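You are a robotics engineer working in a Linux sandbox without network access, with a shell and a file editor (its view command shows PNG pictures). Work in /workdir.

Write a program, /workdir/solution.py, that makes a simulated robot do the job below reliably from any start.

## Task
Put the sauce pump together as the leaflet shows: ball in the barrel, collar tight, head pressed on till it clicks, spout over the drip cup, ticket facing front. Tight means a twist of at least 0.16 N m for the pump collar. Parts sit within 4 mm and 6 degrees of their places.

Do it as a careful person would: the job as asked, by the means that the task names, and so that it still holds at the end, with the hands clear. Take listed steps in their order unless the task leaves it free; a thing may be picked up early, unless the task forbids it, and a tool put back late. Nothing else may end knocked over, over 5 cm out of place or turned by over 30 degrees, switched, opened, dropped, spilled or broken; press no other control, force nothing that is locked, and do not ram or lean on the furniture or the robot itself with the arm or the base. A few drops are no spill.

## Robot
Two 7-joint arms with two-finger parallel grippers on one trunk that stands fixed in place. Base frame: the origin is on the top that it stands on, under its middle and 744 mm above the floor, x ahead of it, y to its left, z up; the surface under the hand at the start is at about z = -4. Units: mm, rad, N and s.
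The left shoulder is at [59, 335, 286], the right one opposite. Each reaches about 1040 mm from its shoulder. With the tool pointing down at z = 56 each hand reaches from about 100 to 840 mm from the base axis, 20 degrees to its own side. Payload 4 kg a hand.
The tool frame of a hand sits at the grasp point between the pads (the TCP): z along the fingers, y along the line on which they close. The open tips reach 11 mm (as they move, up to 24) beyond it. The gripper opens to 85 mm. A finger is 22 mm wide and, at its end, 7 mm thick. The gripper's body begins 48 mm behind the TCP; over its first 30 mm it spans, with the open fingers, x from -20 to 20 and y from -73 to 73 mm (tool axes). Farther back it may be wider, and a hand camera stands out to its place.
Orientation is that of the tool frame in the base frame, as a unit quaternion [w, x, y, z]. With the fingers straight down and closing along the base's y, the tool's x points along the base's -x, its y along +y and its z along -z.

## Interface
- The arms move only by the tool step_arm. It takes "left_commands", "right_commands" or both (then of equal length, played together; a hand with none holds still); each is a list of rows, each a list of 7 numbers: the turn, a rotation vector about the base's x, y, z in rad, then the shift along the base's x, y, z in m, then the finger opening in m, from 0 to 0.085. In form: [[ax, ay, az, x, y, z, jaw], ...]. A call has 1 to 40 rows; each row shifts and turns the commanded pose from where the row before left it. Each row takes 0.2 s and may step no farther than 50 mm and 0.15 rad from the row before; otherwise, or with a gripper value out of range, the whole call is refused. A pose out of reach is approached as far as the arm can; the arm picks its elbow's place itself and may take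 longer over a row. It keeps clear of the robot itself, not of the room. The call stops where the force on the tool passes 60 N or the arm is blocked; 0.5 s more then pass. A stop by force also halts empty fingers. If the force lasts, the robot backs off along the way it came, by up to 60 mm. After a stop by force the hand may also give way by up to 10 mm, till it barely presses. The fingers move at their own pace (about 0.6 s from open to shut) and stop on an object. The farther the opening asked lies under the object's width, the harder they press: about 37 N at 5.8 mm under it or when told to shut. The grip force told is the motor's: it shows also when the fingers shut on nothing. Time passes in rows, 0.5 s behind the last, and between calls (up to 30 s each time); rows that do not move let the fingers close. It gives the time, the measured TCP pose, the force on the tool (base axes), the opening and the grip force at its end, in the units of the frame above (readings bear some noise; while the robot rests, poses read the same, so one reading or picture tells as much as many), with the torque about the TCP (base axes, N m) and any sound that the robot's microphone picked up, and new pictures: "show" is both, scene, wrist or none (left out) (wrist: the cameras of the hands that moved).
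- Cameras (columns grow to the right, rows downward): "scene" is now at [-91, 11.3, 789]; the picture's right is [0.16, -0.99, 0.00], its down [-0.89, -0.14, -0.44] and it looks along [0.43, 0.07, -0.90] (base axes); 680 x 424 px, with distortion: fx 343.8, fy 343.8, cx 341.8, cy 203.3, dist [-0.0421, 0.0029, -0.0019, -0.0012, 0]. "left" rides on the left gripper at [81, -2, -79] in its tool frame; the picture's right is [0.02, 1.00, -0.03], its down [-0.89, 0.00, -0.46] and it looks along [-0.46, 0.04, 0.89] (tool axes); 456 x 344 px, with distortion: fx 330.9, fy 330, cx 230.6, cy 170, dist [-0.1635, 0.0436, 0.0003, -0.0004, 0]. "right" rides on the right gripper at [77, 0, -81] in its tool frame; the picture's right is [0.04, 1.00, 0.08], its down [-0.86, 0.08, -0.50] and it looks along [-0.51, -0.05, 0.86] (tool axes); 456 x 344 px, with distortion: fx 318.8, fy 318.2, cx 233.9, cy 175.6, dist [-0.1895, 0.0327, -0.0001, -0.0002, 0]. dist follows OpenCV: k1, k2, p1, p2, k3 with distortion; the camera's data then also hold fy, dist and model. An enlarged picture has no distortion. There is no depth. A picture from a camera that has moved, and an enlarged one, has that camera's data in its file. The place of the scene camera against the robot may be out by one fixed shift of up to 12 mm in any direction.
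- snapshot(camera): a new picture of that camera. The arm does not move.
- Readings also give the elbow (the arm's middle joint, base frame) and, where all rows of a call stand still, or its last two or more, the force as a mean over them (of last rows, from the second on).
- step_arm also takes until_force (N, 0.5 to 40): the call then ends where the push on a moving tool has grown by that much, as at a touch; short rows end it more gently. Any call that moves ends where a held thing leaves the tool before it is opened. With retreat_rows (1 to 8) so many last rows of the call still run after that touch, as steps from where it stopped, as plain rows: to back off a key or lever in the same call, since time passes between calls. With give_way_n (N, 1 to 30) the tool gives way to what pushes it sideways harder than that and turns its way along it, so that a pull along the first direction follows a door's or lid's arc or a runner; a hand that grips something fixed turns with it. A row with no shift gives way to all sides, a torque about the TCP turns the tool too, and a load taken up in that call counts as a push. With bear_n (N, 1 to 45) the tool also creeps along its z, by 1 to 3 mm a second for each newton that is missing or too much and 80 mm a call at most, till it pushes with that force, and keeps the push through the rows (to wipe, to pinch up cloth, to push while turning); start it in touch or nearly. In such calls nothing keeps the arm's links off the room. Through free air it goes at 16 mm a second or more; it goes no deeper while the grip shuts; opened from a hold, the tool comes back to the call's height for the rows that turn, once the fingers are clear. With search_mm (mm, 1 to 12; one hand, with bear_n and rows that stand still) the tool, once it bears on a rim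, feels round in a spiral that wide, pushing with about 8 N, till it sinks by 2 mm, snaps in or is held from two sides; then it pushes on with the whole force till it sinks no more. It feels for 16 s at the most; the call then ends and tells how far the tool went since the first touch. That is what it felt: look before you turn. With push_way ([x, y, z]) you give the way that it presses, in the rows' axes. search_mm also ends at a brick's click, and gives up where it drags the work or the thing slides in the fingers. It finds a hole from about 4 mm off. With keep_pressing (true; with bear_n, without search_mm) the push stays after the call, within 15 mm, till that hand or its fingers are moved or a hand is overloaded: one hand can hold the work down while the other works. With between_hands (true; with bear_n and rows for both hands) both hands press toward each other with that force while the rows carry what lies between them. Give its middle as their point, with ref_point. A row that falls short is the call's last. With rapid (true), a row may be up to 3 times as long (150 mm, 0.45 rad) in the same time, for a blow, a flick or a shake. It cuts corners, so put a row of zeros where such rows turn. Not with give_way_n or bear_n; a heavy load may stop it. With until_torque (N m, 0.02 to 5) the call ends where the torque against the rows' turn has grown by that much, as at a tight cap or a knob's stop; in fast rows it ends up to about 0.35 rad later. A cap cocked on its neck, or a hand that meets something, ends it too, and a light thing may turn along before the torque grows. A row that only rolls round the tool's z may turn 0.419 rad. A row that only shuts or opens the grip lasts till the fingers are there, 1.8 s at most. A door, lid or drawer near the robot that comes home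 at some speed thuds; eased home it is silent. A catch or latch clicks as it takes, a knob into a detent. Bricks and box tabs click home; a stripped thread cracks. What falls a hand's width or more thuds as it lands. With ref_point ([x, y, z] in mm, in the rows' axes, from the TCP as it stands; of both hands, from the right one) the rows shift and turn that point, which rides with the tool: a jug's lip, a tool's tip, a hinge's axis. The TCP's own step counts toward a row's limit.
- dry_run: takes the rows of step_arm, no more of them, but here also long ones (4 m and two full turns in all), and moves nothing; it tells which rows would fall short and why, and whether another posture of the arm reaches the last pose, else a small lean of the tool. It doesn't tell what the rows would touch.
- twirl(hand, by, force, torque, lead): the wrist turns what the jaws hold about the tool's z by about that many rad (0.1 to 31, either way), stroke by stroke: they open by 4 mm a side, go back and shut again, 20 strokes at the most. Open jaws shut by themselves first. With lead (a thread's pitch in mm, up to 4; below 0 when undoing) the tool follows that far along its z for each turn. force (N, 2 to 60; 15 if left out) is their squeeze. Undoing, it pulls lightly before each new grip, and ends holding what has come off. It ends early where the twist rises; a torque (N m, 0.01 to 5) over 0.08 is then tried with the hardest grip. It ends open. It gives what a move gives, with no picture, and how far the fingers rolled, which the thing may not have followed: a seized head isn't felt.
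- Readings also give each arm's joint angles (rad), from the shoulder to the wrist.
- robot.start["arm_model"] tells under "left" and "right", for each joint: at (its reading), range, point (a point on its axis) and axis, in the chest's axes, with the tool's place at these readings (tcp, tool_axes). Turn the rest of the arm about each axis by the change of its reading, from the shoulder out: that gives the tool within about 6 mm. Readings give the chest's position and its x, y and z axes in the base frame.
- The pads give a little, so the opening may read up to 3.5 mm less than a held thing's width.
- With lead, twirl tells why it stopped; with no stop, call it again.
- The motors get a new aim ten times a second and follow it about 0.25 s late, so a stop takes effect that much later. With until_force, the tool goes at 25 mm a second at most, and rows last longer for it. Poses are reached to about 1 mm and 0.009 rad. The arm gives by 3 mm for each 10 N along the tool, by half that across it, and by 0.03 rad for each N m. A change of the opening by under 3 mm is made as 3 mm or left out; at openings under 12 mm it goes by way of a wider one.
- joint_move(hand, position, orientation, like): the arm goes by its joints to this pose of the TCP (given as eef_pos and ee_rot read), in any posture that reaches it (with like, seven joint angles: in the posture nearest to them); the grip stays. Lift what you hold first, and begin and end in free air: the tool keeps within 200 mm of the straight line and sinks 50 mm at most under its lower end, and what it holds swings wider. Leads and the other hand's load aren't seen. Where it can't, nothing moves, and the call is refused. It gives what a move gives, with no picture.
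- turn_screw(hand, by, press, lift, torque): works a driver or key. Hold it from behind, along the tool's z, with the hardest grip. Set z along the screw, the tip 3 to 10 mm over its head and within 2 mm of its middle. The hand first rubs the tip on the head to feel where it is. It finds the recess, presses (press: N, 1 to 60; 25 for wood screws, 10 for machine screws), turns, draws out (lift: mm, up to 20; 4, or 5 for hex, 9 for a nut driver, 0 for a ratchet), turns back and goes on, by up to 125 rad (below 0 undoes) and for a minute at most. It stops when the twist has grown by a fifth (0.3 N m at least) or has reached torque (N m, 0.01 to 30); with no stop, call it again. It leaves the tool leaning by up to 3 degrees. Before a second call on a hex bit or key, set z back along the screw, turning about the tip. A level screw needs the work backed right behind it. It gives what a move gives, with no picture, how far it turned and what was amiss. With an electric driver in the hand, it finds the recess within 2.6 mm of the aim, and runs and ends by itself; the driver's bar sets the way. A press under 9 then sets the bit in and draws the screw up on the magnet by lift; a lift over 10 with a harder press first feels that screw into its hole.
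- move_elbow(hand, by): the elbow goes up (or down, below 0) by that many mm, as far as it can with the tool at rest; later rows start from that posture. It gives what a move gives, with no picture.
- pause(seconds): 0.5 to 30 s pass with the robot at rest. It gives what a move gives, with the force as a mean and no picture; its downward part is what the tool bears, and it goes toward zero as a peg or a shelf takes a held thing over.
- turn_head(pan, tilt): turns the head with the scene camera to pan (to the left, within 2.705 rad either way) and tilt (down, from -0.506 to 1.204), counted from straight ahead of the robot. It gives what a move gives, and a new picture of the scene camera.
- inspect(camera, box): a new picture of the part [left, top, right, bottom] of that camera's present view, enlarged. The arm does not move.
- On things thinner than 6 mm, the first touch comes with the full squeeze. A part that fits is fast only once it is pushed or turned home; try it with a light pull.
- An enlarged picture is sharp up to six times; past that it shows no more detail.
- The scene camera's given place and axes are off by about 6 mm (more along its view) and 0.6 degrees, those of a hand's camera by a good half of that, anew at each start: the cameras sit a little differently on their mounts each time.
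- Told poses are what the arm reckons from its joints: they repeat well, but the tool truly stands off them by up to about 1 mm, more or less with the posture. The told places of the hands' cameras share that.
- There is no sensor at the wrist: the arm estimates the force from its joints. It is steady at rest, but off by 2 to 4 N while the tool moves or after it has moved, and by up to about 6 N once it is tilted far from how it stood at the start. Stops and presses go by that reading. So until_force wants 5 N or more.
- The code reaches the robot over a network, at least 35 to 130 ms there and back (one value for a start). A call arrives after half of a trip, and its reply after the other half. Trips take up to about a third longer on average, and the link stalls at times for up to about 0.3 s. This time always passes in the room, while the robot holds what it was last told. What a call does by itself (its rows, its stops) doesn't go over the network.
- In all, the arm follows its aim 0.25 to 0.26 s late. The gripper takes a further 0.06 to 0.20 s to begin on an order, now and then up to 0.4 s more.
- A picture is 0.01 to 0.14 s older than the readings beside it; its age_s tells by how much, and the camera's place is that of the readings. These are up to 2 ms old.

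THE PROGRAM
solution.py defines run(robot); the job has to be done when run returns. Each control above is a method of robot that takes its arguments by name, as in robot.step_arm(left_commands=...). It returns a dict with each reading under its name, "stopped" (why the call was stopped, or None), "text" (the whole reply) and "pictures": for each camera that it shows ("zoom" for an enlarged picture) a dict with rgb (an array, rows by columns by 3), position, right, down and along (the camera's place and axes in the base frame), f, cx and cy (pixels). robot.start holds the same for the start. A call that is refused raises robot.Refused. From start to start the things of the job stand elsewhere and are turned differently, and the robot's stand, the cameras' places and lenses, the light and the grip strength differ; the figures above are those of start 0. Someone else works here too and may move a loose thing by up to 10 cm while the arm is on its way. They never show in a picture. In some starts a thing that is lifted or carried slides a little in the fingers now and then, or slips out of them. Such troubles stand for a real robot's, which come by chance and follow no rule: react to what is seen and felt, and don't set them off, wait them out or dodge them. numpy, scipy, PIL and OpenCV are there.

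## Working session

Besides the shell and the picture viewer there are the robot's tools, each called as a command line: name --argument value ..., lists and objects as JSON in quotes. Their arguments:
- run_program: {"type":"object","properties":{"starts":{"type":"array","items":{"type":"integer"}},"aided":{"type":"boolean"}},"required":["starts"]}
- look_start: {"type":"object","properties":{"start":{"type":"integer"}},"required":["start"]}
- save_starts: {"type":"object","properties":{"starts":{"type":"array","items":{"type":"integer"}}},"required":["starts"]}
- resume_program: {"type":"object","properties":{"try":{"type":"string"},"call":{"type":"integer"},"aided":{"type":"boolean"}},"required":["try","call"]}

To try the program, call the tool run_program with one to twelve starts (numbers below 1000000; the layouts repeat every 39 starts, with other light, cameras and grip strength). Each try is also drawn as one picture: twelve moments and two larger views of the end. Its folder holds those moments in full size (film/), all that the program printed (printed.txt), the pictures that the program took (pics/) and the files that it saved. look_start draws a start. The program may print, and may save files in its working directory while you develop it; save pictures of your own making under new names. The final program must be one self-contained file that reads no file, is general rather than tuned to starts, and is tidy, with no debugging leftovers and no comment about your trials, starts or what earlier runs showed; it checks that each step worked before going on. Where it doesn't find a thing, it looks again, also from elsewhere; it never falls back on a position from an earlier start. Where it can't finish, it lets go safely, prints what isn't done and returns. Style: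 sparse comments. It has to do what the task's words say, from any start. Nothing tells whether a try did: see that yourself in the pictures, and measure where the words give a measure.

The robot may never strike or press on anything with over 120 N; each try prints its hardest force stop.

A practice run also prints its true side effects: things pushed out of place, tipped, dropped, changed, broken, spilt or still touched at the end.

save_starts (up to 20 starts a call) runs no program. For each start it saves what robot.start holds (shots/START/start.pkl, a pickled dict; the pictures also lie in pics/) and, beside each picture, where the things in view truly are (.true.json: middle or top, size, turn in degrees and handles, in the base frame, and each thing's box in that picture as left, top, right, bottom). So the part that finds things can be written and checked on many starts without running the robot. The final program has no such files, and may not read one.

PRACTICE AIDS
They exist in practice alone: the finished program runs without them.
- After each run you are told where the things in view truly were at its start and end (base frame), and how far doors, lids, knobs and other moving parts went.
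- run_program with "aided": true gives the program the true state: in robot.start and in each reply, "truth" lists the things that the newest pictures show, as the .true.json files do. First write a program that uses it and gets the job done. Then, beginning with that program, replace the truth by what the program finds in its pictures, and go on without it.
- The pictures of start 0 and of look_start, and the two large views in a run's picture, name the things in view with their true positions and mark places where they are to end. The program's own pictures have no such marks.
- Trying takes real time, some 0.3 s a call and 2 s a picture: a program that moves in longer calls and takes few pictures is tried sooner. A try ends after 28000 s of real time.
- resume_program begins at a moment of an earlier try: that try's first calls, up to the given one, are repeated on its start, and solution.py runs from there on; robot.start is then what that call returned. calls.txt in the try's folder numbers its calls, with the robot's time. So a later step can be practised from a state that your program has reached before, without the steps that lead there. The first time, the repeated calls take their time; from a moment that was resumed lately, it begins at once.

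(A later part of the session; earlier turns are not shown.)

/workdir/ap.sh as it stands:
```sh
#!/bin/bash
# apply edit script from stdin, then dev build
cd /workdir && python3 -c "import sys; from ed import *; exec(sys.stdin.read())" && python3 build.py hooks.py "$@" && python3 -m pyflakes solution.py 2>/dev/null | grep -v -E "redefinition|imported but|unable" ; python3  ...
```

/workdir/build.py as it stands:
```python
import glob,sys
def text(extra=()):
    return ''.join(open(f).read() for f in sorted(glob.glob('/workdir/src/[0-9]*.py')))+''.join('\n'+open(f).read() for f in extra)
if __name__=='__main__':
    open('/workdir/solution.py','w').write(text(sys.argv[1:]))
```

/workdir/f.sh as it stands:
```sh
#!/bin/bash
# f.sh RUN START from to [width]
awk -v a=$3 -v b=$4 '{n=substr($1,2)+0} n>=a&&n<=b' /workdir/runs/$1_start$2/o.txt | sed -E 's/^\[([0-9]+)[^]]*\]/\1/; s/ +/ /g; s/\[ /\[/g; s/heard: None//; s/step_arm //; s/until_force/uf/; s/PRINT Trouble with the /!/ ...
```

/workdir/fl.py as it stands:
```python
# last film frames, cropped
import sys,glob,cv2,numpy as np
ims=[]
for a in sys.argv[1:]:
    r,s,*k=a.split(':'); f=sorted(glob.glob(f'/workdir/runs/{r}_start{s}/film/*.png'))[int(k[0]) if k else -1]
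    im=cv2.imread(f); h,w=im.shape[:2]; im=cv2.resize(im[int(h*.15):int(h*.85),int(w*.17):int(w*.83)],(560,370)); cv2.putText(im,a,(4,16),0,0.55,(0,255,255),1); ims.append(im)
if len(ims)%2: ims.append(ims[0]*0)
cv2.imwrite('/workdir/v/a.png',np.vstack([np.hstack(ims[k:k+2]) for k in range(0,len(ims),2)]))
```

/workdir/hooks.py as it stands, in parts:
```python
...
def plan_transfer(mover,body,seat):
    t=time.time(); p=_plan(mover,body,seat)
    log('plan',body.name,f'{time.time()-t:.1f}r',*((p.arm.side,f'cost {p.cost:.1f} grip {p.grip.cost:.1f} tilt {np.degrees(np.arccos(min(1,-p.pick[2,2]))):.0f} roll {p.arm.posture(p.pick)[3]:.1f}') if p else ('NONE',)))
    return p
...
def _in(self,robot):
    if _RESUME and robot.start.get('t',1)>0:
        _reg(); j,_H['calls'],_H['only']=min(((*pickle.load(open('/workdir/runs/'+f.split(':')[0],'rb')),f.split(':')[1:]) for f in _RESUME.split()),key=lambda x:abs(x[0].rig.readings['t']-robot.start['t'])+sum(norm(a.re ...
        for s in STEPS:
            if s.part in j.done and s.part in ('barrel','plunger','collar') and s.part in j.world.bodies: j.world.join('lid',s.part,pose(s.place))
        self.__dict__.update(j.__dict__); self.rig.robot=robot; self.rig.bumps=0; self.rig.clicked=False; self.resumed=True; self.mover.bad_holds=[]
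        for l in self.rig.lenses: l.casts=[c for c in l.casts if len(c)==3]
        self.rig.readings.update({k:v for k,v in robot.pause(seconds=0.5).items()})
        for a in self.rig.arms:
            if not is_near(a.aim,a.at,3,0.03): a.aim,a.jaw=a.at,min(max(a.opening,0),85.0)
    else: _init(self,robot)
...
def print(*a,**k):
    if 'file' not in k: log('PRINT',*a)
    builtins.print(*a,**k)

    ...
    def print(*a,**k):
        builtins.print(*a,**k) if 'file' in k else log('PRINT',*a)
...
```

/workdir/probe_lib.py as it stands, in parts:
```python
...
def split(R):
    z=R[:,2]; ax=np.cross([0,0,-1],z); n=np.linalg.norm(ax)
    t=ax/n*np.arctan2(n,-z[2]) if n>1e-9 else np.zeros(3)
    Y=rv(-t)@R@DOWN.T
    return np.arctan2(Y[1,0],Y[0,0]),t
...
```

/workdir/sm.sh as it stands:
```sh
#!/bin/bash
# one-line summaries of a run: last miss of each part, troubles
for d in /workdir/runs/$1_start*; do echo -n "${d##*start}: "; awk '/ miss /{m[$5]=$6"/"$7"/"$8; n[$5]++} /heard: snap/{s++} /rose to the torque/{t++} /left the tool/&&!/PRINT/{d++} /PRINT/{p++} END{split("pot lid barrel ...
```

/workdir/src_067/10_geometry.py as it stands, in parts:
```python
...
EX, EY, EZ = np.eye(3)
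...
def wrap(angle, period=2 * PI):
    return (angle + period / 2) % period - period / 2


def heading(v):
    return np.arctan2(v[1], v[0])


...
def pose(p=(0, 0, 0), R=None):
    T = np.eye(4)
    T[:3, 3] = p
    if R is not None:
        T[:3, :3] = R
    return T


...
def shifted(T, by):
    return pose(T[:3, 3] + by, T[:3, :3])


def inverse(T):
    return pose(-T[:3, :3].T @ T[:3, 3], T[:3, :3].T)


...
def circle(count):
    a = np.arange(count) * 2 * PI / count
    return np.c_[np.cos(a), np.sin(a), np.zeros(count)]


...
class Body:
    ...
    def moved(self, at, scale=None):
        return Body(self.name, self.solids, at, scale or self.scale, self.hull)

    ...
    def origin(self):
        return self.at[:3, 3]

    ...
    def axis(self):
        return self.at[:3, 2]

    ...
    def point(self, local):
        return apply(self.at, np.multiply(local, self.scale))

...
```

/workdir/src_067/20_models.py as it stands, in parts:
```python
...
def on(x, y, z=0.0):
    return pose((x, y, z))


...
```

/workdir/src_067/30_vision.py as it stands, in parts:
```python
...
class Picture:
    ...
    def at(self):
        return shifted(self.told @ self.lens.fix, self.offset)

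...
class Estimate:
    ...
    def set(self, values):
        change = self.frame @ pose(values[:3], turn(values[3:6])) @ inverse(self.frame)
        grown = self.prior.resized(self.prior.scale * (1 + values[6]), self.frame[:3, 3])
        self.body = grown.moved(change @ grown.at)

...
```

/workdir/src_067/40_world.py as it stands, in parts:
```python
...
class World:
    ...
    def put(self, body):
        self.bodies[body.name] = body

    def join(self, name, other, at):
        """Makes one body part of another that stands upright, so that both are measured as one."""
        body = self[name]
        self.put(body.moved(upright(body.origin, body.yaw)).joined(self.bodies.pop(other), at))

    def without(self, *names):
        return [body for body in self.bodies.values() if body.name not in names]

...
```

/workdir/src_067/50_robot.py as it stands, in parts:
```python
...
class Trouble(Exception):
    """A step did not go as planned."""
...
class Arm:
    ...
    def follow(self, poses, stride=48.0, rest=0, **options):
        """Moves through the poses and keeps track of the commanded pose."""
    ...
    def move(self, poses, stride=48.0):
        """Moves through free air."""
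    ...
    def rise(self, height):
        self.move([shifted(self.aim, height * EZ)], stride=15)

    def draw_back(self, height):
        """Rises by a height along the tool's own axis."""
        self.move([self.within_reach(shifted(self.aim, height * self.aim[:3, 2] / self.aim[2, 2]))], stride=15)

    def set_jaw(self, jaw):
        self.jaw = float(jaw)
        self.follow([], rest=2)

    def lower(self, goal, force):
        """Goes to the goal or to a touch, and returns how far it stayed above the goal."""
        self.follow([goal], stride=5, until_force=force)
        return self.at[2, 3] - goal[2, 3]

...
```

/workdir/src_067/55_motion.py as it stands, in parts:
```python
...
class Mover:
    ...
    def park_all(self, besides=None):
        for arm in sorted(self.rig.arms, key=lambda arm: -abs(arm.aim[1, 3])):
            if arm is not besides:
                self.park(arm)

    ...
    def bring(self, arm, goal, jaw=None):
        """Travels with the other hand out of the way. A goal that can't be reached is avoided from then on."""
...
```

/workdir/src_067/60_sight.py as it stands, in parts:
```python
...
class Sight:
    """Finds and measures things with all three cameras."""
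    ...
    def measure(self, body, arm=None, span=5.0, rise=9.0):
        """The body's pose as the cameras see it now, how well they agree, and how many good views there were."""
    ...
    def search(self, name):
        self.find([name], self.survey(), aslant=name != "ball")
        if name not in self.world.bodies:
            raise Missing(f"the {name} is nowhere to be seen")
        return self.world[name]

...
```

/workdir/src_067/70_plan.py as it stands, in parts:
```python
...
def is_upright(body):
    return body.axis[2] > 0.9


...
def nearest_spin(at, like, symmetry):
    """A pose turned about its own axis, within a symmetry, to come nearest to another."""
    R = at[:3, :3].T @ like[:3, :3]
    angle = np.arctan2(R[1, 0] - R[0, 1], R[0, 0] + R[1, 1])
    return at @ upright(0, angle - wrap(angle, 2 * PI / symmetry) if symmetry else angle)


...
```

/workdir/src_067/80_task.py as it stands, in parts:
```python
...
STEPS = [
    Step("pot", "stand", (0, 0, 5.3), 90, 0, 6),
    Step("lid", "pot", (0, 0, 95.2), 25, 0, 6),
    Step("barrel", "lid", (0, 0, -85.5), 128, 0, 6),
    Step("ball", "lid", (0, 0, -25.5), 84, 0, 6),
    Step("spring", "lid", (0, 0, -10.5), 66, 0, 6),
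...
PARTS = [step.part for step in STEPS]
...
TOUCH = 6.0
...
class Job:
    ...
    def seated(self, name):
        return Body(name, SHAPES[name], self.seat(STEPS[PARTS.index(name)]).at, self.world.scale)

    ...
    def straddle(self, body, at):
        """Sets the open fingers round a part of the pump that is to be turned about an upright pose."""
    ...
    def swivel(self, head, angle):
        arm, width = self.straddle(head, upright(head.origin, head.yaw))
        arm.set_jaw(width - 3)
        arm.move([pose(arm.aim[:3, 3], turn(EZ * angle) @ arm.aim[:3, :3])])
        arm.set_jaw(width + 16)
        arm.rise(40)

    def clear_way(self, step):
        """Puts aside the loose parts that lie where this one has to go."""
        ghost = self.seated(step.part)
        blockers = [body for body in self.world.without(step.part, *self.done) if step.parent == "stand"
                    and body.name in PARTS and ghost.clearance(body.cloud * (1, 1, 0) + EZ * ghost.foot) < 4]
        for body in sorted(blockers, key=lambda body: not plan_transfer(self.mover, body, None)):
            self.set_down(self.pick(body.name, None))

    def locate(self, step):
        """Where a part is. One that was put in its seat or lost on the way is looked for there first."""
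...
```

```bash
cd /workdir && python3 - <<'EOF'
import glob,re
for r in ('039','062','067','063'):
  for d in sorted(glob.glob(f'runs/{r}_start*')):
    t=open(d+'/o.txt').read()
    m=re.search(r'STEP head\n(.*?)STEP',t,re.S)
    if not m: continue
    out=[]
    for l in m[1].split('\n'):
        if ' miss head' in l:
            v=l.split('miss head')[1].split()
            if float(v[0])<30: out.append('/'.join(v))
        if 'heard: snap' in l: out.append('SNAP'+re.search(r'F \[.*?, .*?, (.*?)\]',l)[1])
    print(d[5:],*out)
EOF
```

```text
039_start20 1.2/5.5/0.6 SNAP22.6 0.7/-0.2/1.1
039_start21 1.4/4.0/0.5 SNAP12.6 0.8/0.8/1.1
039_start22 0.6/3.3/1.1 SNAP18.5 0.5/-0.1/1.4
039_start23 1.1/4.6/1.6 SNAP20.6 0.4/-0.3/1.7
039_start24 SNAP14.9 0.3/-0.2/0.6
039_start25 0.2/4.2/1.0 SNAP16.1 0.6/1.3/1.5
039_start26 1.3/4.3/0.3 SNAP17.8 1.3/-0.3/1.3
039_start49 0.2/3.9/0.5 SNAP16.7 1.0/-0.1/1.2
062_start117 SNAP14.5 0.7/-0.1/1.9
062_start118 SNAP11.3 0.4/-0.2/1.0
062_start119 0.2/5.1/0.6 SNAP26.5 1.1/-0.7/1.1
062_start120 0.5/4.4/0.6 SNAP20.8 0.9/-0.8/0.9
062_start121 0.7/4.4/0.7 SNAP21.3 0.4/-0.3/0.8
062_start122 SNAP11.3 0.4/1.3/3.0
062_start123 2.4/5.1/6.5 SNAP21.4 1.6/-0.1/2.2
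062_start88 1.1/4.6/1.2 SNAP23.7 0.1/-0.4/1.5
067_start136 0.4/4.8/1.2 SNAP20.4 1.6/-0.7/1.8
067_start137 0.5/4.0/0.5 SNAP20.5 0.7/-0.2/1.0
067_start138 4.2/2.8/9.9 SNAP16.6 6.4/0.8/6.9
067_start139 SNAP16.9 0.2/0.9/0.8
067_start140 4.5/2.9/11.7 2.1/6.1/1.4 SNAP22.6 5.0/1.3/4.1
067_start141 0.2/4.7/0.3 SNAP23.5 0.7/0.3/0.1
067_start142 SNAP15.4 1.4/-0.4/1.0
067_start143 0.7/3.8/4.8 SNAP17.5 0.2/-0.5/5.0 0.5/-1.0/1.5
063_start129
063_start130 0.1/3.7/0.9 SNAP23.5 0.8/0.3/0.8
063_start132 0.3/3.3/0.9 SNAP21.6 0.8/-0.8/0.9
```

```bash
cd /workdir && ./ap.sh <<'EOF'
cut('80',"    def swivel(self, head, angle):","    def clear_way(",'''    def straighten(self, head, seat):
        """Stands the fastened head upright, with its spout over the cup's place."""
        self.corrections += 1
        arm, width = self.straddle(head, head.at)
        arm.set_jaw(width - 3)
        arm.move([shifted(seat.at, EZ * (head.at - seat.at)[2, 3]) @ inverse(head.at) @ arm.aim], stride=3)
        arm.set_jaw(width + 16)
        arm.rise(40)

    def reseat(self, lid):
        """Lifts the lid a little by the collar and sets it back into the pot."""
        pot, score, _ = self.sight.measure(self.world["pot"], rise=0)
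        if score > Sight.SURE and is_upright(pot):
            self.world.put(pot)
        change = nearest_spin(self.seated("lid").at, lid.at, 4) @ inverse(lid.at)
        collar = self.seated("collar").moved(pose(lid.point(STEPS[PARTS.index("collar")].place), lid.at[:3, :3]))
        plan = plan_transfer(self.mover, collar, None)
        if not plan:
            raise Trouble("no hand can set the lid back")
        _, arm, grip, T = plan
        self.mover.bring(arm, T @ on(0, 0, -30), grip.jaw)
        if arm.lower(T, TOUCH + 2) < 2:
            arm.set_jaw(grip.width - 6)
            arm.move([shifted(T, 8 * EZ), shifted(change @ T, 10 * EZ)], stride=5)
            if arm.lower(shifted(change @ T, -3 * EZ), TOUCH) > 5:
                arm.feel_for_seat(TOUCH + 4)
            arm.set_jaw(grip.jaw)
            for body in self.world.without(*self.done):
                if body.name == "head" and body.foot > collar.top:
                    self.world.put(body.moved(change @ body.at))
            self.world.put(lid.moved(change @ lid.at))
        arm.draw_back(25)

    def check_lid(self):
        """Makes sure that the work on the pump has not lifted the lid onto the pot's rim."""
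        for attempt in range(5):
            lid, score, _ = self.sight.measure(self.world["lid"], span=16)
            if score > Sight.LIKELY:
                self.world.put(lid)
            if self.world["lid"].point(circle(8) * 46)[:, 2].max() < self.seated("lid").origin[2] + 3:
                return
            if attempt:
                self.reseat(self.world["lid"])
            self.mover.park_all()
        raise Trouble("the lid does not sit on the pot")

''')
sub('80','''Sets the open fingers round a part of the pump that is to be turned about an upright pose.''','''Sets the open fingers round a part of the pump that is to be turned about the axis of a pose.''')
sub('80','''                arm.follow([], rest=2, bear_n=TOUCH + 4 * attempt, search_mm=3, push_way=[0, 0, -1])
''','''                arm.feel_for_seat(TOUCH + 4 * attempt)
''')
sub('50','''    def push(self, goal, force):''','''    def feel_for_seat(self, force):
        self.follow([], rest=2, bear_n=force, search_mm=3, push_way=[0, 0, -1])

    def push(self, goal, force):''')
sub('80','''        self.done, self.homes, self.fastened = [], {}, set()
''','''        self.done, self.homes, self.fastened, self.corrections = [], {}, set(), 0
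''')
sub('80','''        body, seat = self.locate(step), self.seat(step)
''','''        if name == "head":
            self.check_lid()
        body, seat = self.locate(step), self.seat(step)
''')
sub('80','''        askew = wrap(heading(seat.at[:3, 0]) - body.yaw)
        caught = step.catch and aside < 12 and body.axis[2] > 0.98 and -12 < above < step.catch + 3
''','''        centred = aside < 20 if name == "head" else aside < 12 and body.axis[2] > 0.98
        caught = step.catch and centred and -12 < above < step.catch + 3
''')
sub('80','''        elif name == "head" and abs(askew) > 0.05:
            self.swivel(body, askew)
''','''        elif name == "head" and angle > 0.045 + 0.015 * self.corrections:
            self.straighten(body, seat)
''')
EOF
sed -i 's/self.mover.bad_holds=\[\]/self.mover.bad_holds=[]; self.corrections=0/' hooks.py; python3 build.py hooks.py; python3 lint.py; cp drop.off drop.json; echo "067_start140/state_cup.pkl:head 067_start140/state_head.pkl:head 067_start138/state_cup.pkl:head" > resume.txt; grep "STEP cup" runs/067_start138/o.txt | head -1
```

```text
ARITY 1981 set()
ARITY 2411 ', '.join((part for part in PARTS if part not in job.done))
UNDEF top self
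unused []
stored only set()
self attrs unknown {'parent', 'SURE', 'place', 'WAYS', 'CLEAR', 'ROOM', 'ALOFT', 'part', 'LIKELY', 'catch'}
lines 2412 longest 127
[453 500s 995r] STEP cup
```

```bash
cd /workdir && ./ap.sh <<'EOF'
sub('80','''        centred = aside < 20 if name == "head" else aside < 12 and body.axis[2] > 0.98
        caught = step.catch and centred and -12 < above < step.catch + 3
''','''        centred = aside < 18 and is_upright(body) if name == "head" else aside < 12 and body.axis[2] > 0.98
        caught = step.catch and centred and -12 < above < step.catch + 3
''')
EOF
```

```text
(no output)
```

resume_program --try "067_start140" --call 541 --aided true

```text
start 140: the program ran to its end; ended at 651 s after 51 calls; force stops 0; side effects: none; picture: runs/068_start140/film.png
truly, at the start (base frame, mm): square sauce pot middle [357.0, 353.0, 44.0], turned -71.0 degrees; sauce pot lid middle [210.0, 309.0, 9.0], turned 95.0 degrees; pump barrel middle [440.0, -80.0, 64.0], turned 25.0 degrees; valve ball middle [383.0, -111.0, 7.0], turned -72.0 degrees; pump spring middle [293.0, -101.0, 11.0], turned -57.0 degrees; pump plunger middle [410.0, -174.0, 28.0], turned -2.0 degrees; drip cup middle [186.0, -94.0, 7.0], turned -130.0 degrees; oyster sauce ticket middle [412.0, 493.0, 22.0], turned 80.0 degrees; pump collar middle [203.0, -25.0, 10.0], turned -91.0 degrees; pump head middle [368.0, -254.0, 8.0], turned -86.0 degrees; draining board middle [417.0, -92.0, 16.0], turned -85.0 degrees; tasting cups carton middle [628.0, -285.0, 93.0], turned -126.0 degrees; leaflet middle [618.0, 223.0, 122.0], turned -83.0 degrees
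truly, at the end (base frame, mm): square sauce pot middle [357.0, 152.0, 50.0], turned -88.0 degrees; sauce pot lid middle [358.0, 151.0, 109.0], turned 93.0 degrees; pump barrel middle [359.0, 150.0, 74.0], turned 27.0 degrees; valve ball middle [360.0, 150.0, 76.0], turned -64.0 degrees; pump spring middle [360.0, 151.0, 102.0], turned -63.0 degrees; pump plunger middle [358.0, 150.0, 153.0], turned -2.0 degrees; drip cup middle [186.0, -94.0, 7.0], turned -130.0 degrees; oyster sauce ticket middle [412.0, 493.0, 22.0], turned 80.0 degrees; pump collar middle [358.0, 151.0, 127.0], turned -58.0 degrees; pump head middle [316.0, 148.0, 190.0], turned -87.0 degrees; ticket rest middle [412.0, 493.0, 2.0], turned -100.0 degrees; tasting cups carton middle [591.0, 610.0, 93.0], turned -98.0 degrees
```

resume_program --try "067_start140" --call 379 --aided true

```text
start 140: the program ran to its end; ended at 512 s after 81 calls; force stops 0; side effects: none; picture: runs/069_start140/film.png
truly, at the start (base frame, mm): square sauce pot middle [357.0, 353.0, 44.0], turned -71.0 degrees; sauce pot lid middle [210.0, 309.0, 9.0], turned 95.0 degrees; pump barrel middle [440.0, -80.0, 64.0], turned 25.0 degrees; valve ball middle [383.0, -111.0, 7.0], turned -72.0 degrees; pump spring middle [293.0, -101.0, 11.0], turned -57.0 degrees; pump plunger middle [410.0, -174.0, 28.0], turned -2.0 degrees; drip cup middle [186.0, -94.0, 7.0], turned -130.0 degrees; oyster sauce ticket middle [412.0, 493.0, 22.0], turned 80.0 degrees; pump collar middle [203.0, -25.0, 10.0], turned -91.0 degrees; pump head middle [368.0, -254.0, 8.0], turned -86.0 degrees; draining board middle [417.0, -92.0, 16.0], turned -85.0 degrees; tasting cups carton middle [628.0,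 -285.0, 93.0], turned -126.0 degrees; leaflet middle [618.0, 223.0, 122.0], turned -83.0 degrees
truly, at the end (base frame, mm): square sauce pot middle [356.0, 151.0, 50.0], turned -89.0 degrees; sauce pot lid middle [356.0, 150.0, 109.0], turned 91.0 degrees; pump barrel middle [356.0, 150.0, 74.0], turned 24.0 degrees; valve ball middle [357.0, 150.0, 76.0], turned -78.0 degrees; pump spring middle [357.0, 152.0, 102.0], turned -66.0 degrees; pump plunger middle [356.0, 150.0, 152.0], turned -4.0 degrees; drip cup middle [186.0, -94.0, 7.0], turned -130.0 degrees; oyster sauce ticket middle [412.0, 493.0, 22.0], turned 80.0 degrees; pump collar middle [356.0, 150.0, 127.0], turned -61.0 degrees; pump head middle [316.0, 149.0, 190.0], turned -88.0 degrees; ticket rest middle [412.0, 493.0, 2.0], turned -100.0 degrees; tasting cups carton middle [591.0, 610.0, 93.0], turned -98.0 degrees
```

resume_program --try "067_start138" --call 453 --aided true

```text
start 138: the program ran to its end; ended at 526 s after 25 calls; force stops 0; side effects: none; picture: runs/070_start138/film.png
truly, at the start (base frame, mm): square sauce pot middle [465.0, 468.0, 50.0], turned 156.0 degrees; sauce pot lid middle [244.0, 372.0, 14.0], turned -97.0 degrees; pump barrel middle [452.0, -39.0, 69.0], turned -67.0 degrees; valve ball middle [380.0, -38.0, 12.0], turned 155.0 degrees; pump spring middle [327.0, -178.0, 17.0], turned 168.0 degrees; pump plunger middle [208.0, 142.0, 33.0], turned -129.0 degrees; drip cup middle [244.0, -77.0, 12.0], turned 146.0 degrees; oyster sauce ticket middle [371.0, 565.0, 27.0], turned 77.0 degrees; pump collar middle [251.0, 50.0, 15.0], turned -142.0 degrees; pump head middle [240.0, -192.0, 13.0], turned -102.0 degrees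; draining board middle [409.0, -29.0, 22.0], turned -110.0 degrees; tasting cups carton middle [613.0, -294.0, 107.0], turned -97.0 degrees; leaflet middle [652.0, 217.0, 132.0], turned -97.0 degrees; ticket rest middle [371.0, 565.0, 7.0], turned -103.0 degrees
truly, at the end (base frame, mm): square sauce pot middle [397.0, 213.0, 55.0], turned 83.0 degrees; sauce pot lid middle [396.0, 212.0, 114.0], turned -97.0 degrees; pump plunger middle [395.0, 212.0, 158.0], turned -120.0 degrees; drip cup middle [244.0, -77.0, 12.0], turned 146.0 degrees; oyster sauce ticket middle [371.0, 565.0, 27.0], turned 77.0 degrees; pump collar middle [396.0, 212.0, 132.0], turned 53.0 degrees; pump head middle [354.0, 217.0, 194.0], turned -96.0 degrees; ticket rest middle [371.0, 565.0, 7.0], turned -103.0 degrees
```

```bash
cd /workdir && ./f.sh 068 140 0 2000 125; echo; ./f.sh 069 140 400 2000 125; echo; ./f.sh 070 138 0 2000 125
```

```text
541 STEP head
544 m1 lid 0.76 s0.80/0.82@0.7 l0.72/0.74@0.7 r0.84/0.85@0.7 at [367.9 152.6 101.3] tilt 3.8 err [0.9 0.6 -10.7]
551 m2 lid 0.72 s0.80/0.82@0.7 l0.71/0.73@0.7 r0.69/0.76@0.7 at [367.7 152.7 101.4] tilt 3.9 err [0.7 0.7 -10.6]
554 m3 pot 0.68 s0.66/0.70@0.2 l0.80/0.83@0.3 r0.60/0.61@0.3 at [358.4 151.8 51.5] tilt 178.2 err [2.4 0.8 1.5]
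554 plan collar 17.1r left cost 14.3 grip 7.3 tilt 4 roll 0.4
558 left {'uf': 8.0} pos [363.3, 152.7, 163.3] F [-0.3, -0.1, 1.0] open 63.9 stop: 
561 left {'uf': 6.0} pos [357.5, 151.0, 160.0] F [-1.8, -0.5, 0.2] open 48.8 TOUCH 
570 m4 lid 0.76 s0.81/0.82@0.7 l0.75/0.77@0.7 r0.75/0.82@0.7 at [358.5 151.5 97.8] tilt 0.2 err [0.5 0.5 -11.2]
573 m5 head 0.75 s0.88/0.88@1.0 l0.73/0.78@1.0 r0.71/0.74@1.0 at [318.1 152.3 190.2] tilt 2.8 err [0.1 3.3 -1.8]
573 miss head 1.4 0.9 2.9
577 left {'uf': 8.0} pos [359.0, 152.5, 207.9] F [0.3, -0.1, -0.5] open 48.1 stop: 
584 m6 lid 0.73 s0.71/0.76@0.7 l0.76/0.78@0.7 r0.74/0.82@0.7 at [358.6 151.2 98.4] tilt 0.4 err [0.6 0.2 -10.6]
587 m7 head 0.79 s0.85/0.86@1.0 l0.90/0.91@1.0 r0.69/0.73@1.0 at [316.2 150.1 189.5] tilt 1.7 err [0.2 2.1 -0.5]
587 miss head 1.9 0.3 1.8
591 END maxrss 195 cpu 32

400 m3 head 0.71 s0.77/0.77@0.9 l0.65/0.67@0.7 r0.71/0.73@0.8 at [315.3 151.4 210.1] tilt 0.6 err [0.3 2.4 -0.9]
400 slide [-0.9 0.3 -0.4] [0.3 -0.4 0.1]
402 right {'uf': 6.0} pos [357.0, 151.6, 215.0] F [-1.7, -0.9, -0.3] open 32.4 TOUCH 
417 m4 head 0.71 s0.74/0.75@0.8 l0.67/0.70@0.7 r0.71/0.72@0.8 at [315.9 149.8 194.5] tilt 0.6 err [-0.1 1.8 -0.5]
417 slide [0.2 -0.2 -0.2] [0.3 -0.2 -0.1]
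422 m5 lid 0.74 s0.82/0.85@0.7 l0.71/0.73@0.7 r0.76/0.79@0.7 at [356.6 150.5 97.9] tilt 0.2 err [0.6 0.5 -11.1]
425 m6 head 0.79 s0.87/0.87@1.0 l0.72/0.74@1.0 r0.89/0.91@1.0 at [316. 150.9 193.4] tilt 0.9 err [-0. 1.9 -1.6]
425 miss head 0.8 4.1 0.9
430 right {'uf': 6.0} pos [356.4, 149.8, 232.0] F [-2.1, 1.3, -0.7] open 0.0 TOUCH 
446 right {} pos [356.3, 149.8, 227.0] F [-1.3, 0.7, 24.8] open 0.0 stop: heard: snap
452 m7 lid 0.73 s0.74/0.78@0.7 l0.75/0.77@0.7 r0.71/0.74@0.7 at [356.7 150.7 98. ] tilt 0.3 err [0.7 0.7 -11. ]
455 m8 head 0.81 s0.87/0.88@1.0 l0.75/0.80@1.0 r0.91/0.92@1.0 at [315.8 150.8 188.4] tilt 0.6 err [-0.2 1.8 -1.6]
455 miss head 0.5 -1.0 0.6
459 END maxrss 194 cpu 15

453 STEP head
456 m1 lid 0.72 s0.75/0.80@0.7 l0.77/0.86@0.7 r0.67/0.71@0.7 at [396.7 212.8 104.2] tilt 0.3 err [-0.3 -0.2 -9.8]
459 m2 head 0.81 s0.83/0.84@1.0 l0.91/0.93@1.0 r0.74/0.76@1.0 at [351.2 212.7 190.8] tilt 7.5 err [-0.8 -5.3 -1.2]
459 miss head 6.9 0.4 7.5
463 left {'uf': 8.0} pos [390.0, 212.0, 213.7] F [1.3, -0.8, 0.4] open 48.5 stop: 
470 m3 lid 0.73 s0.78/0.83@0.7 l0.71/0.79@0.7 r0.72/0.77@0.7 at [395.6 212.1 104. ] tilt 0.2 err [-0.4 0.1 -10. ]
473 m4 head 0.81 s0.86/0.86@1.0 l0.90/0.92@1.0 r0.73/0.75@1.0 at [353.8 212. 193.7] tilt 3.0 err [-0.2 -5. -0.3]
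473 miss head 1.8 0.1 3.0
477 END maxrss 195 cpu 8
```

```bash
cd /workdir && grep -c "pot, score, _ = self.sight.measure" src/80_task.py; ./ap.sh <<'EOF'
sub('80','''        pot, score, _ = self.sight.measure(self.world["pot"], rise=0)
        if score > Sight.SURE and is_upright(pot):
            self.world.put(pot)
''','')
sub('80','''            for body in self.world.without(*self.done):
                if body.name == "head" and body.foot > collar.top:
                    self.world.put(body.moved(change @ body.at))
            self.world.put(lid.moved(change @ lid.at))
''','''            for body in self.world.without():
                if body is lid or body.name == "head" and body.foot > collar.top:
                    self.world.put(body.moved(change @ body.at))
''')
EOF
python3 lint.py | tail -3; rm -f drop.json; mv resume.txt resume.off; ls drop.json resume.txt 2>&1
```

```text
1
stored only set()
self attrs unknown {'SURE', 'ALOFT', 'WAYS', 'ROOM', 'LIKELY', 'CLEAR', 'parent', 'catch', 'part', 'place'}
lines 2408 longest 127
ls: cannot access 'drop.json': No such file or directory
ls: cannot access 'resume.txt': No such file or directory
```

```bash
cd /workdir && ls drop.json resume.txt 2>&1; python3 build.py hooks.py && python3 lint.py | head -4 && grep -n -A36 "def reseat" src/80_task.py; ls runs | tail -3
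```

```text
ls: cannot access 'drop.json': No such file or directory
ls: cannot access 'resume.txt': No such file or directory
ARITY 1981 set()
ARITY 2407 ', '.join((part for part in PARTS if part not in job.done))
UNDEF top self
unused []
330:    def reseat(self, lid):
331-        """Lifts the lid a little by the collar and sets it back into the pot."""
332-        change = nearest_spin(self.seated("lid").at, lid.at, 4) @ inverse(lid.at)
333-        collar = self.seated("collar").moved(pose(lid.point(STEPS[PARTS.index("collar")].place), lid.at[:3, :3]))
334-        plan = plan_transfer(self.mover, collar, None)
335-        if not plan:
336-            raise Trouble("no hand can set the lid back")
337-        _, arm, grip, T = plan
338-        self.mover.bring(arm, T @ on(0, 0, -30), grip.jaw)
339-        if arm.lower(T, TOUCH + 2) < 2:
340-            arm.set_jaw(grip.width - 6)
341-            arm.move([shifted(T, 8 * EZ), shifted(change @ T, 10 * EZ)], stride=5)
342-            if arm.lower(shifted(change @ T, -3 * EZ), TOUCH) > 5:
343-                arm.feel_for_seat(TOUCH + 4)
344-            arm.set_jaw(grip.jaw)
345-            for body in self.world.without():
346-                if body is lid or body.name == "head" and body.foot > collar.top:
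347-                    self.world.put(body.moved(change @ body.at))
348-        arm.draw_back(25)
349-
350-    def check_lid(self):
351-        """Makes sure that the work on the pump has not lifted the lid onto the pot's rim."""
352-        for attempt in range(5):
353-            lid, score, _ = self.sight.measure(self.world["lid"], span=16)
354-            if score > Sight.LIKELY:
355-                self.world.put(lid)
356-            if self.world["lid"].point(circle(8) * 46)[:, 2].max() < self.seated("lid").origin[2] + 3:
357-                return
358-            if attempt:
359-                self.reseat(self.world["lid"])
360-            self.mover.park_all()
361-        raise Trouble("the lid does not sit on the pot")
362-
363-    def clear_way(self, step):
364-        """Puts aside the loose parts that lie where this one has to go."""
365-        ghost = self.seated(step.part)
366-        blockers = [body for body in self.world.without(step.part, *self.done) if step.parent == "stand"
068_start140
069_start140
070_start138
```

run_program --starts '[163,165,166,168,170,172,174,177]'

```text
start 163: the program ran to its end; ended at 633 s after 545 calls; force stops 0; side effects: none; picture: runs/071_start163/film.png
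truly, at the start (base frame, mm): square sauce pot middle [370.0, 361.0, 44.0], turned 159.0 degrees; sauce pot lid middle [128.0, 463.0, 7.0], turned -102.0 degrees; pump barrel middle [400.0, -43.0, 64.0], turned 22.0 degrees; pump spring middle [424.0, -230.0, 10.0], turned 60.0 degrees; pump plunger middle [270.0, 120.0, 33.0], turned -41.0 degrees; drip cup middle [183.0, -154.0, 5.0], turned -87.0 degrees; oyster sauce ticket middle [338.0, 517.0, 21.0], turned 63.0 degrees; pump collar middle [126.0, 7.0, 8.0], turned -102.0 degrees; pump head middle [234.0, -227.0, 6.0], turned -89.0 degrees; tasting cups carton middle [607.0, -302.0, 89.0], turned -105.0 degrees; draining board middle [357.0, -75.0, 15.0], turned -94.0 degrees; leaflet middle [598.0, 109.0, 127.0], turned -95.0 degrees
truly, at the end (base frame, mm): square sauce pot middle [344.0, 187.0, 50.0], turned 177.0 degrees; sauce pot lid middle [344.0, 188.0, 111.0], turned 178.0 degrees; pump barrel middle [345.0, 188.0, 75.0], turned 24.0 degrees; pump plunger middle [345.0, 188.0, 157.0], turned -23.0 degrees; drip cup middle [247.0, 189.0, 11.0], turned 92.0 degrees; oyster sauce ticket middle [292.0, 84.0, 23.0], turned -91.0 degrees; pump collar middle [344.0, 188.0, 130.0], turned 14.0 degrees; pump head middle [302.0, 189.0, 196.0], turned -91.0 degrees; ticket rest middle [338.0, 517.0, 0.0], turned -117.0 degrees

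start 165: the program ran to its end; ended at 631 s after 542 calls; force stops 0; side effects: none; picture: runs/071_start165/film.png
truly, at the start (base frame, mm): square sauce pot middle [366.0, 277.0, 40.0], turned -2.0 degrees; sauce pot lid middle [142.0, 156.0, 5.0], turned -61.0 degrees; pump barrel middle [419.0, -107.0, 59.0], turned -118.0 degrees; valve ball middle [341.0, -199.0, 3.0], turned -19.0 degrees; pump spring middle [381.0, -108.0, 13.0], turned 167.0 degrees; pump plunger middle [174.0, 16.0, 24.0], turned 167.0 degrees; drip cup middle [222.0, -214.0, 4.0], turned -99.0 degrees; oyster sauce ticket middle [319.0, 478.0, 18.0], turned 87.0 degrees; pump collar middle [174.0, -143.0, 6.0], turned -96.0 degrees; pump head middle [340.0, -325.0, 4.0], turned -73.0 degrees; leaflet middle [584.0, 34.0, 131.0], turned -91.0 degrees; tasting cups carton middle [628.0, -346.0, 96.0], turned -91.0 degrees; draining board middle [378.0, -152.0, 13.0], turned -95.0 degrees
truly, at the end (base frame, mm): square sauce pot middle [353.0, 119.0, 46.0], turned 0.0 degrees; sauce pot lid middle [353.0, 119.0, 103.0], turned -88.0 degrees; pump barrel middle [352.0, 119.0, 69.0], turned -122.0 degrees; pump spring middle [353.0, 118.0, 96.0], turned 164.0 degrees; pump plunger middle [353.0, 120.0, 146.0], turned 155.0 degrees; drip cup middle [262.0, 115.0, 9.0], turned 54.0 degrees; oyster sauce ticket middle [310.0, 20.0, 20.0], turned -88.0 degrees; pump collar middle [353.0, 119.0, 121.0], turned 103.0 degrees; pump head middle [313.0, 118.0, 182.0], turned -88.0 degrees; ticket rest middle [319.0, 478.0, -1.0], turned -93.0 degrees

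start 166: the program ran to its end; ended at 767 s after 556 calls; force stops 0; side effects: none; picture: runs/071_start166/film.png
truly, at the start (base frame, mm): square sauce pot middle [433.0, 541.0, 42.0], turned 113.0 degrees; sauce pot lid middle [278.0, 335.0, 6.0], turned 5.0 degrees; pump barrel middle [439.0, -48.0, 61.0], turned -68.0 degrees; valve ball middle [359.0, -85.0, 5.0], turned 8.0 degrees; pump spring middle [152.0, 9.0, 9.0], turned -106.0 degrees; pump plunger middle [319.0, 125.0, 31.0], turned -132.0 degrees; drip cup middle [153.0, -135.0, 5.0], turned -72.0 degrees; pump collar middle [358.0, 178.0, 13.0], turned 61.0 degrees; pump head middle [363.0, -236.0, 6.0], turned -77.0 degrees; draining board middle [391.0, -62.0, 14.0], turned -77.0 degrees; tasting cups carton middle [577.0, 628.0, 89.0], turned -71.0 degrees; leaflet middle [597.0, 102.0, 126.0], turned -86.0 degrees
truly, at the end (base frame, mm): square sauce pot middle [350.0, 161.0, 47.0], turned 5.0 degrees; sauce pot lid middle [349.0, 160.0, 105.0], turned 5.0 degrees; pump plunger middle [349.0, 160.0, 149.0], turned -140.0 degrees; drip cup middle [259.0, 151.0, 11.0], turned 96.0 degrees; oyster sauce ticket middle [315.0, 57.0, 22.0], turned -83.0 degrees; pump collar middle [349.0, 160.0, 123.0], turned -119.0 degrees; pump head middle [309.0, 156.0, 186.0], turned -83.0 degrees; ticket rest middle [145.0, 477.0, 0.0], turned -106.0 degrees; tasting cups carton middle [577.0, 628.0, 89.0], turned -71.0 degrees

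start 168: the program ran to its end; ended at 1088 s after 949 calls; force stops 0; side effects: none; picture: runs/071_start168/film.png
truly, at the start (base frame, mm): square sauce pot middle [507.0, 253.0, 47.0], turned 27.0 degrees; sauce pot lid middle [231.0, 349.0, 10.0], turned -34.0 degrees; pump barrel middle [435.0, -119.0, 67.0], turned 161.0 degrees; valve ball middle [356.0, -189.0, 8.0], turned 92.0 degrees; pump spring middle [359.0, 4.0, 19.0], turned 124.0 degrees; pump plunger middle [56.0, -148.0, 30.0], turned -164.0 degrees; drip cup middle [271.0, -198.0, 9.0], turned -98.0 degrees; oyster sauce ticket middle [381.0, 429.0, 24.0], turned 66.0 degrees; pump collar middle [144.0, -70.0, 11.0], turned -92.0 degrees; pump head middle [297.0, -280.0, 9.0], turned -80.0 degrees; tasting cups carton middle [621.0, -409.0, 101.0], turned -92.0 degrees; leaflet middle [635.0, -54.0, 126.0], turned -92.0 degrees; draining board middle [412.0, -145.0, 18.0], turned -86.0 degrees; ticket rest middle [381.0, 429.0, 4.0], turned -114.0 degrees
truly, at the end (base frame, mm): square sauce pot middle [379.0, 97.0, 53.0], turned -6.0 degrees; sauce pot lid middle [378.0, 97.0, 113.0], turned 174.0 degrees; pump barrel middle [378.0, 98.0, 78.0], turned 167.0 degrees; pump spring middle [378.0, 97.0, 106.0], turned 113.0 degrees; pump plunger middle [378.0, 98.0, 158.0], turned 23.0 degrees; drip cup middle [283.0, 103.0, 15.0], turned 35.0 degrees; oyster sauce ticket middle [323.0, -1.0, 26.0], turned -94.0 degrees; pump collar middle [378.0, 97.0, 132.0], turned 151.0 degrees; pump head middle [336.0, 101.0, 196.0], turned -94.0 degrees; ticket rest middle [381.0, 429.0, 4.0], turned -113.0 degrees
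Trouble with the pot: it slipped out of the fingers.
Trouble with the pot: the pot slipped out.
Trouble with the lid: it slipped out of the fingers.
Trouble with the plunger: it slipped out of the fingers.
Trouble with the ticket: it slipped out of the fingers.
Trouble with the ticket: the ticket is not seen in the fingers.
Trouble with the ticket: the ticket is not seen in the fingers.

start 170: the program ran to its end; ended at 290 s after 285 calls; force stops 0; side effects: none; picture: runs/071_start170/film.png
truly, at the start (base frame, mm): square sauce pot middle [471.0, 461.0, 42.0], turned 2.0 degrees; sauce pot lid middle [327.0, 324.0, 7.0], turned -172.0 degrees; pump barrel middle [411.0, -74.0, 61.0], turned -145.0 degrees; valve ball middle [368.0, -147.0, 5.0], turned -68.0 degrees; pump spring middle [495.0, 11.0, 10.0], turned 70.0 degrees; pump plunger middle [460.0, -214.0, 1.0], turned -127.0 degrees; drip cup middle [196.0, -164.0, 5.0], turned 130.0 degrees; oyster sauce ticket middle [209.0, 407.0, 20.0], turned 87.0 degrees; pump collar middle [169.0, 29.0, 8.0], turned 36.0 degrees; pump head middle [293.0, -290.0, 6.0], turned -95.0 degrees; draining board middle [390.0, -103.0, 14.0], turned -68.0 degrees; leaflet middle [645.0, 145.0, 119.0], turned -84.0 degrees; ticket rest middle [209.0, 407.0, 0.0], turned -93.0 degrees; tasting cups carton middle [622.0, -347.0, 99.0], turned -55.0 degrees
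truly, at the end (base frame, mm): square sauce pot middle [330.0, 567.0, 41.0], turned 39.0 degrees; sauce pot lid middle [327.0, 324.0, 7.0], turned -172.0 degrees; pump barrel middle [411.0, -74.0, 61.0], turned -145.0 degrees; pump spring middle [495.0, 11.0, 10.0], turned 70.0 degrees; pump plunger middle [460.0, -214.0, 1.0], turned -127.0 degrees; drip cup middle [196.0, -164.0, 5.0], turned 130.0 degrees; oyster sauce ticket middle [209.0, 407.0, 20.0], turned 87.0 degrees; pump collar middle [169.0, 29.0, 8.0], turned 36.0 degrees; pump head middle [293.0, -290.0, 6.0], turned -95.0 degrees; ticket rest middle [209.0, 407.0, 0.0], turned -93.0 degrees
Trouble with the pot: it slipped out of the fingers.
Trouble with the pot: no hand can get at the pot.
Trouble with the pot: no hand can get at the pot.
Trouble with the pot: no hand can get at the pot.
Trouble with the pot: no hand can get at the pot.
Stopped: the pot could not be put in its place. Not done: pot, lid, barrel, ball, spring, plunger, collar, head, cup, ticket.

start 172: the program ran to its end; ended at 670 s after 524 calls; force stops 0; side effects: none; picture: runs/071_start172/film.png
truly, at the start (base frame, mm): square sauce pot middle [305.0, 122.0, 42.0], turned -56.0 degrees; sauce pot lid middle [-11.0, 137.0, 6.0], turned 69.0 degrees; pump barrel middle [376.0, -289.0, 62.0], turned -131.0 degrees; valve ball middle [272.0, -385.0, 4.0], turned -89.0 degrees; pump spring middle [92.0, -159.0, 9.0], turned 142.0 degrees; pump plunger middle [286.0, -133.0, 31.0], turned 57.0 degrees; drip cup middle [155.0, -274.0, 5.0], turned -99.0 degrees; oyster sauce ticket middle [243.0, 287.0, 20.0], turned 48.0 degrees; pump collar middle [154.0, -375.0, 7.0], turned -6.0 degrees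; pump head middle [251.0, -462.0, 5.0], turned -79.0 degrees; tasting cups carton middle [498.0, -541.0, 92.0], turned -119.0 degrees; leaflet middle [559.0, -15.0, 119.0], turned -99.0 degrees; draining board middle [326.0, -342.0, 14.0], turned -82.0 degrees
truly, at the end (base frame, mm): square sauce pot middle [303.0, -57.0, 48.0], turned -6.0 degrees; sauce pot lid middle [303.0, -56.0, 106.0], turned 85.0 degrees; pump barrel middle [304.0, -56.0, 72.0], turned -138.0 degrees; pump plunger middle [304.0, -56.0, 150.0], turned 65.0 degrees; drip cup middle [209.0, -50.0, 11.0], turned 96.0 degrees; oyster sauce ticket middle [247.0, -152.0, 22.0], turned -94.0 degrees; pump collar middle [303.0, -56.0, 124.0], turned -69.0 degrees; pump head middle [263.0, -54.0, 188.0], turned -94.0 degrees; tasting cups carton middle [498.0, -541.0, 92.0], turned -119.0 degrees; child shirts carton middle [521.0, 742.0, 90.0], turned -96.0 degrees

start 174: the program ran to its end; ended at 747 s after 674 calls; force stops 0; side effects: none; picture: runs/071_start174/film.png
truly, at the start (base frame, mm): square sauce pot middle [335.0, 325.0, 41.0], turned -37.0 degrees; sauce pot lid middle [389.0, 497.0, 6.0], turned 19.0 degrees; pump barrel middle [414.0, -76.0, 60.0], turned 16.0 degrees; pump spring middle [104.0, 149.0, 9.0], turned 132.0 degrees; pump plunger middle [331.0, 20.0, 25.0], turned 75.0 degrees; drip cup middle [105.0, -11.0, 5.0], turned 98.0 degrees; pump collar middle [199.0, -150.0, 7.0], turned -72.0 degrees; pump head middle [375.0, -233.0, 5.0], turned -121.0 degrees; leaflet middle [559.0, 94.0, 134.0], turned -91.0 degrees; draining board middle [360.0, -111.0, 14.0], turned -89.0 degrees; tasting cups carton middle [636.0, -294.0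, 100.0], turned -87.0 degrees; tasting cups carton middle [510.0, 622.0, 100.0], turned -69.0 degrees
truly, at the end (base frame, mm): square sauce pot middle [304.0, 168.0, 47.0], turned -87.0 degrees; sauce pot lid middle [304.0, 169.0, 104.0], turned -177.0 degrees; pump plunger middle [304.0, 170.0, 146.0], turned 78.0 degrees; drip cup middle [213.0, 161.0, 10.0], turned -94.0 degrees; oyster sauce ticket middle [266.0, 67.0, 21.0], turned -86.0 degrees; pump collar middle [304.0, 169.0, 121.0], turned -6.0 degrees; pump head middle [264.0, 166.0, 182.0], turned -85.0 degrees; tasting cups carton middle [510.0, 622.0, 100.0], turned -69.0 degrees; ticket rest middle [116.0, 415.0, 0.0], turned -86.0 degrees

start 177: the program ran to its end; ended at 619 s after 523 calls; force stops 0; side effects: none; picture: runs/071_start177/film.png
truly, at the start (base frame, mm): square sauce pot middle [465.0, 469.0, 50.0], turned 156.0 degrees; sauce pot lid middle [244.0, 372.0, 14.0], turned -97.0 degrees; pump barrel middle [452.0, -38.0, 69.0], turned -67.0 degrees; valve ball middle [380.0, -38.0, 12.0], turned 155.0 degrees; pump spring middle [327.0, -178.0, 17.0], turned 169.0 degrees; pump plunger middle [208.0, 142.0, 33.0], turned -129.0 degrees; drip cup middle [244.0, -76.0, 12.0], turned 146.0 degrees; oyster sauce ticket middle [371.0, 565.0, 27.0], turned 77.0 degrees; pump collar middle [251.0, 50.0, 15.0], turned -142.0 degrees; pump head middle [240.0, -192.0, 13.0], turned -102.0 degrees; draining board middle [409.0, -29.0, 22.0], turned -110.0 degrees; leaflet middle [652.0, 217.0, 132.0], turned -97.0 degrees; tasting cups carton middle [613.0, -294.0, 107.0], turned -97.0 degrees; ticket rest middle [371.0, 565.0, 7.0], turned -103.0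 degrees
truly, at the end (base frame, mm): square sauce pot middle [398.0, 213.0, 55.0], turned 82.0 degrees; sauce pot lid middle [398.0, 213.0, 114.0], turned -98.0 degrees; pump barrel middle [398.0, 214.0, 80.0], turned -60.0 degrees; valve ball middle [398.0, 214.0, 82.0], turned 168.0 degrees; pump plunger middle [398.0, 213.0, 158.0], turned -121.0 degrees; drip cup middle [305.0, 222.0, 18.0], turned -41.0 degrees; oyster sauce ticket middle [340.0, 119.0, 29.0], turned -96.0 degrees; pump collar middle [398.0, 213.0, 132.0], turned 52.0 degrees; pump head middle [357.0, 217.0, 195.0], turned -96.0 degrees; ticket rest middle [371.0, 565.0, 7.0], turned -103.0 degrees
```

```bash
cd /workdir && ./sm.sh 071 | cut -c1-4,95-; ./f.sh 071 170 98 290 150 | head -40; python3 fl.py 071:170
```

```text
163:a4 0.4/0.9/1.1 cup3 1.0/0.3/0.1 tic3 1.0/0.2/0.4 snap1 tight1 drops0 prints0
165:5 1.0/-0.5/1.1 cup3 0.9/0.0/0.2 tic3 0.5/0.2/0.5 snap1 tight1 drops0 prints0
166:3 0.2/0.4/1.0 cup3 0.8/0.1/0.1 tic3 0.8/0.2/0.3 snap1 tight1 drops0 prints0
168:4 1.5/1.2/1.1 cup3 3.3/0.6/0.4 tic7 2.5/0.4/0.5 snap1 tight1 drops7 prints7
170:s6
172:a3 0.4/1.3/0.7 cup3 0.9/0.0/0.1 tic4 2.4/0.3/2.7 snap1 tight1 drops0 prints0
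174:4 1.3/-0.0/0.9 cup3 1.6/0.1/0.3 tic3 1.5/0.2/0.7 snap1 tight1 drops0 prints0
177:3 0.4/0.7/2.3 cup3 1.2/-0.0/0.3 tic5 2.6/-0.1/1.0 snap1 tight1 drops0 prints0
99 m13 plunger 0.15 l0.09/0.29@0.2 r0.26/0.60@0.2 at [430.1 497.6 28. ] tilt 1.1
101 m14 spring 0.60 s0.68/0.72@1.0 l0.54/0.63@0.8 at [494.1 11.6 10.3] tilt 0.5
103 m15 spring 0.07 s0.02/0.14@0.5 l0.08/0.21@0.9 at [570.3 33.2 15.3] tilt 0.9
104 m16 ball 0.70 s0.69/0.76@1.0 at [369.2 -147.5 2.2] tilt 0.0
109 m17 ball 0.60 s0.70/0.78@1.0 l0.44/0.48@0.8 r0.67/0.78@1.0 at [367.6 -146.9 5. ] tilt 0.0
126 m18 plunger 0.19 l0.16/0.34@0.3 at [452.6 499.7 7.8] tilt 96.4
155 m19 plunger 0.52 s0.55/0.65@1.0 r0.50/0.62@1.0 at [456.2 -213. 5.4] tilt 97.4
157 m20 rest 0.62 s0.59/0.69@0.8 l0.64/0.76@0.9 at [208.3 407.3 0.7] tilt 0.2
157 STEP pot
157 miss pot 342.4 -5.3 0.7
166 plan pot 0.0r left cost 1.7 grip 0.4 tilt 0 roll 1.3
174 m21 pot 0.87 s0.89/0.89@0.8 l0.86/0.87@0.8 r0.89/0.90@1.0 at [470.4 461.6 42.8] tilt 0.4
176 left {'uf': 8.0} pos [423.4, 459.9, 95.4] F [-0.8, -0.3, -0.4] open 16.8 stop: 
180 left {} pos [433.2, 389.7, 221.6] F [-0.4, -0.8, -1.8] open 0.0 stop: stopped in row 7 (left hand): the held thing left the tool; the comman heard
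180 !pot: it slipped out of the fingers.
183 m22 pot 0.07 s0.09/0.52@0.8 r0.02/0.07@0.7 at [370.5 127.5 47.4] tilt 1.3
203 m23 pot 0.63 s0.80/0.85@0.8 l0.58/0.63@1.0 r0.64/0.70@1.0 at [297.9 477.4 41.2] tilt 90.1
203 miss pot 379.0 -54.7 96.3
212 plan pot 0.7r left cost 11.0 grip 5.7 tilt 36 roll -0.0
218 m24 pot 0.77 s0.79/0.80@0.7 l0.74/0.89@0.9 r0.78/0.83@1.0 at [297.7 476.2 42.2] tilt 89.9
218 plan pot 1.6r NONE
218 plan pot 1.6r NONE
221 m25 pot 0.78 s0.84/0.84@0.7 l0.75/0.89@0.9 r0.79/0.84@1.0 at [297.7 476.4 42.1] tilt 89.9
226 left {'uf': 6.0} pos [288.3, 449.7, 113.4] F [-0.6, 1.4, 0.3] open 0.0 TOUCH 
227 left {'bear_n': 6.0, 'push_way': [0, 0, -1]} pos [321.6, 542.9, 113.5] F [-1.3, -4.0, 7.2] open 0.0 stop: 
236 m26 pot 0.81 s0.78/0.85@0.6 l0.92/0.97@0.5 r0.81/0.87@1.0 at [329.9 566.8 42.2] tilt 90.0
236 plan pot 1.1r left cost 10.9 grip 5.7 tilt 36 roll -0.1
242 m27 pot 0.77 s0.73/0.74@0.4 l0.80/0.92@0.9 r0.76/0.80@1.0 at [329.5 566.4 42.1] tilt 89.9
242 plan pot 1.9r NONE
242 plan pot 1.6r NONE
245 m28 pot 0.78 s0.75/0.77@0.4 l0.80/0.91@0.9 r0.76/0.80@1.0 at [329.6 566.8 42.1] tilt 90.0
245 !pot: no hand can get at the pot.
245 miss pot 413.1 -53.8 96.2
254 plan pot 1.6r NONE
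254 plan pot 1.7r NONE
257 m29 pot 0.78 s0.73/0.74@0.4 l0.82/0.93@0.9 r0.78/0.81@1.0 at [329.2 565.9 41.9] tilt 89.9
257 !pot: no hand can get at the pot.
257 miss pot 412.2 -53.9 96.1
266 plan pot 1.5r NONE
266 plan pot 1.6r NONE
```

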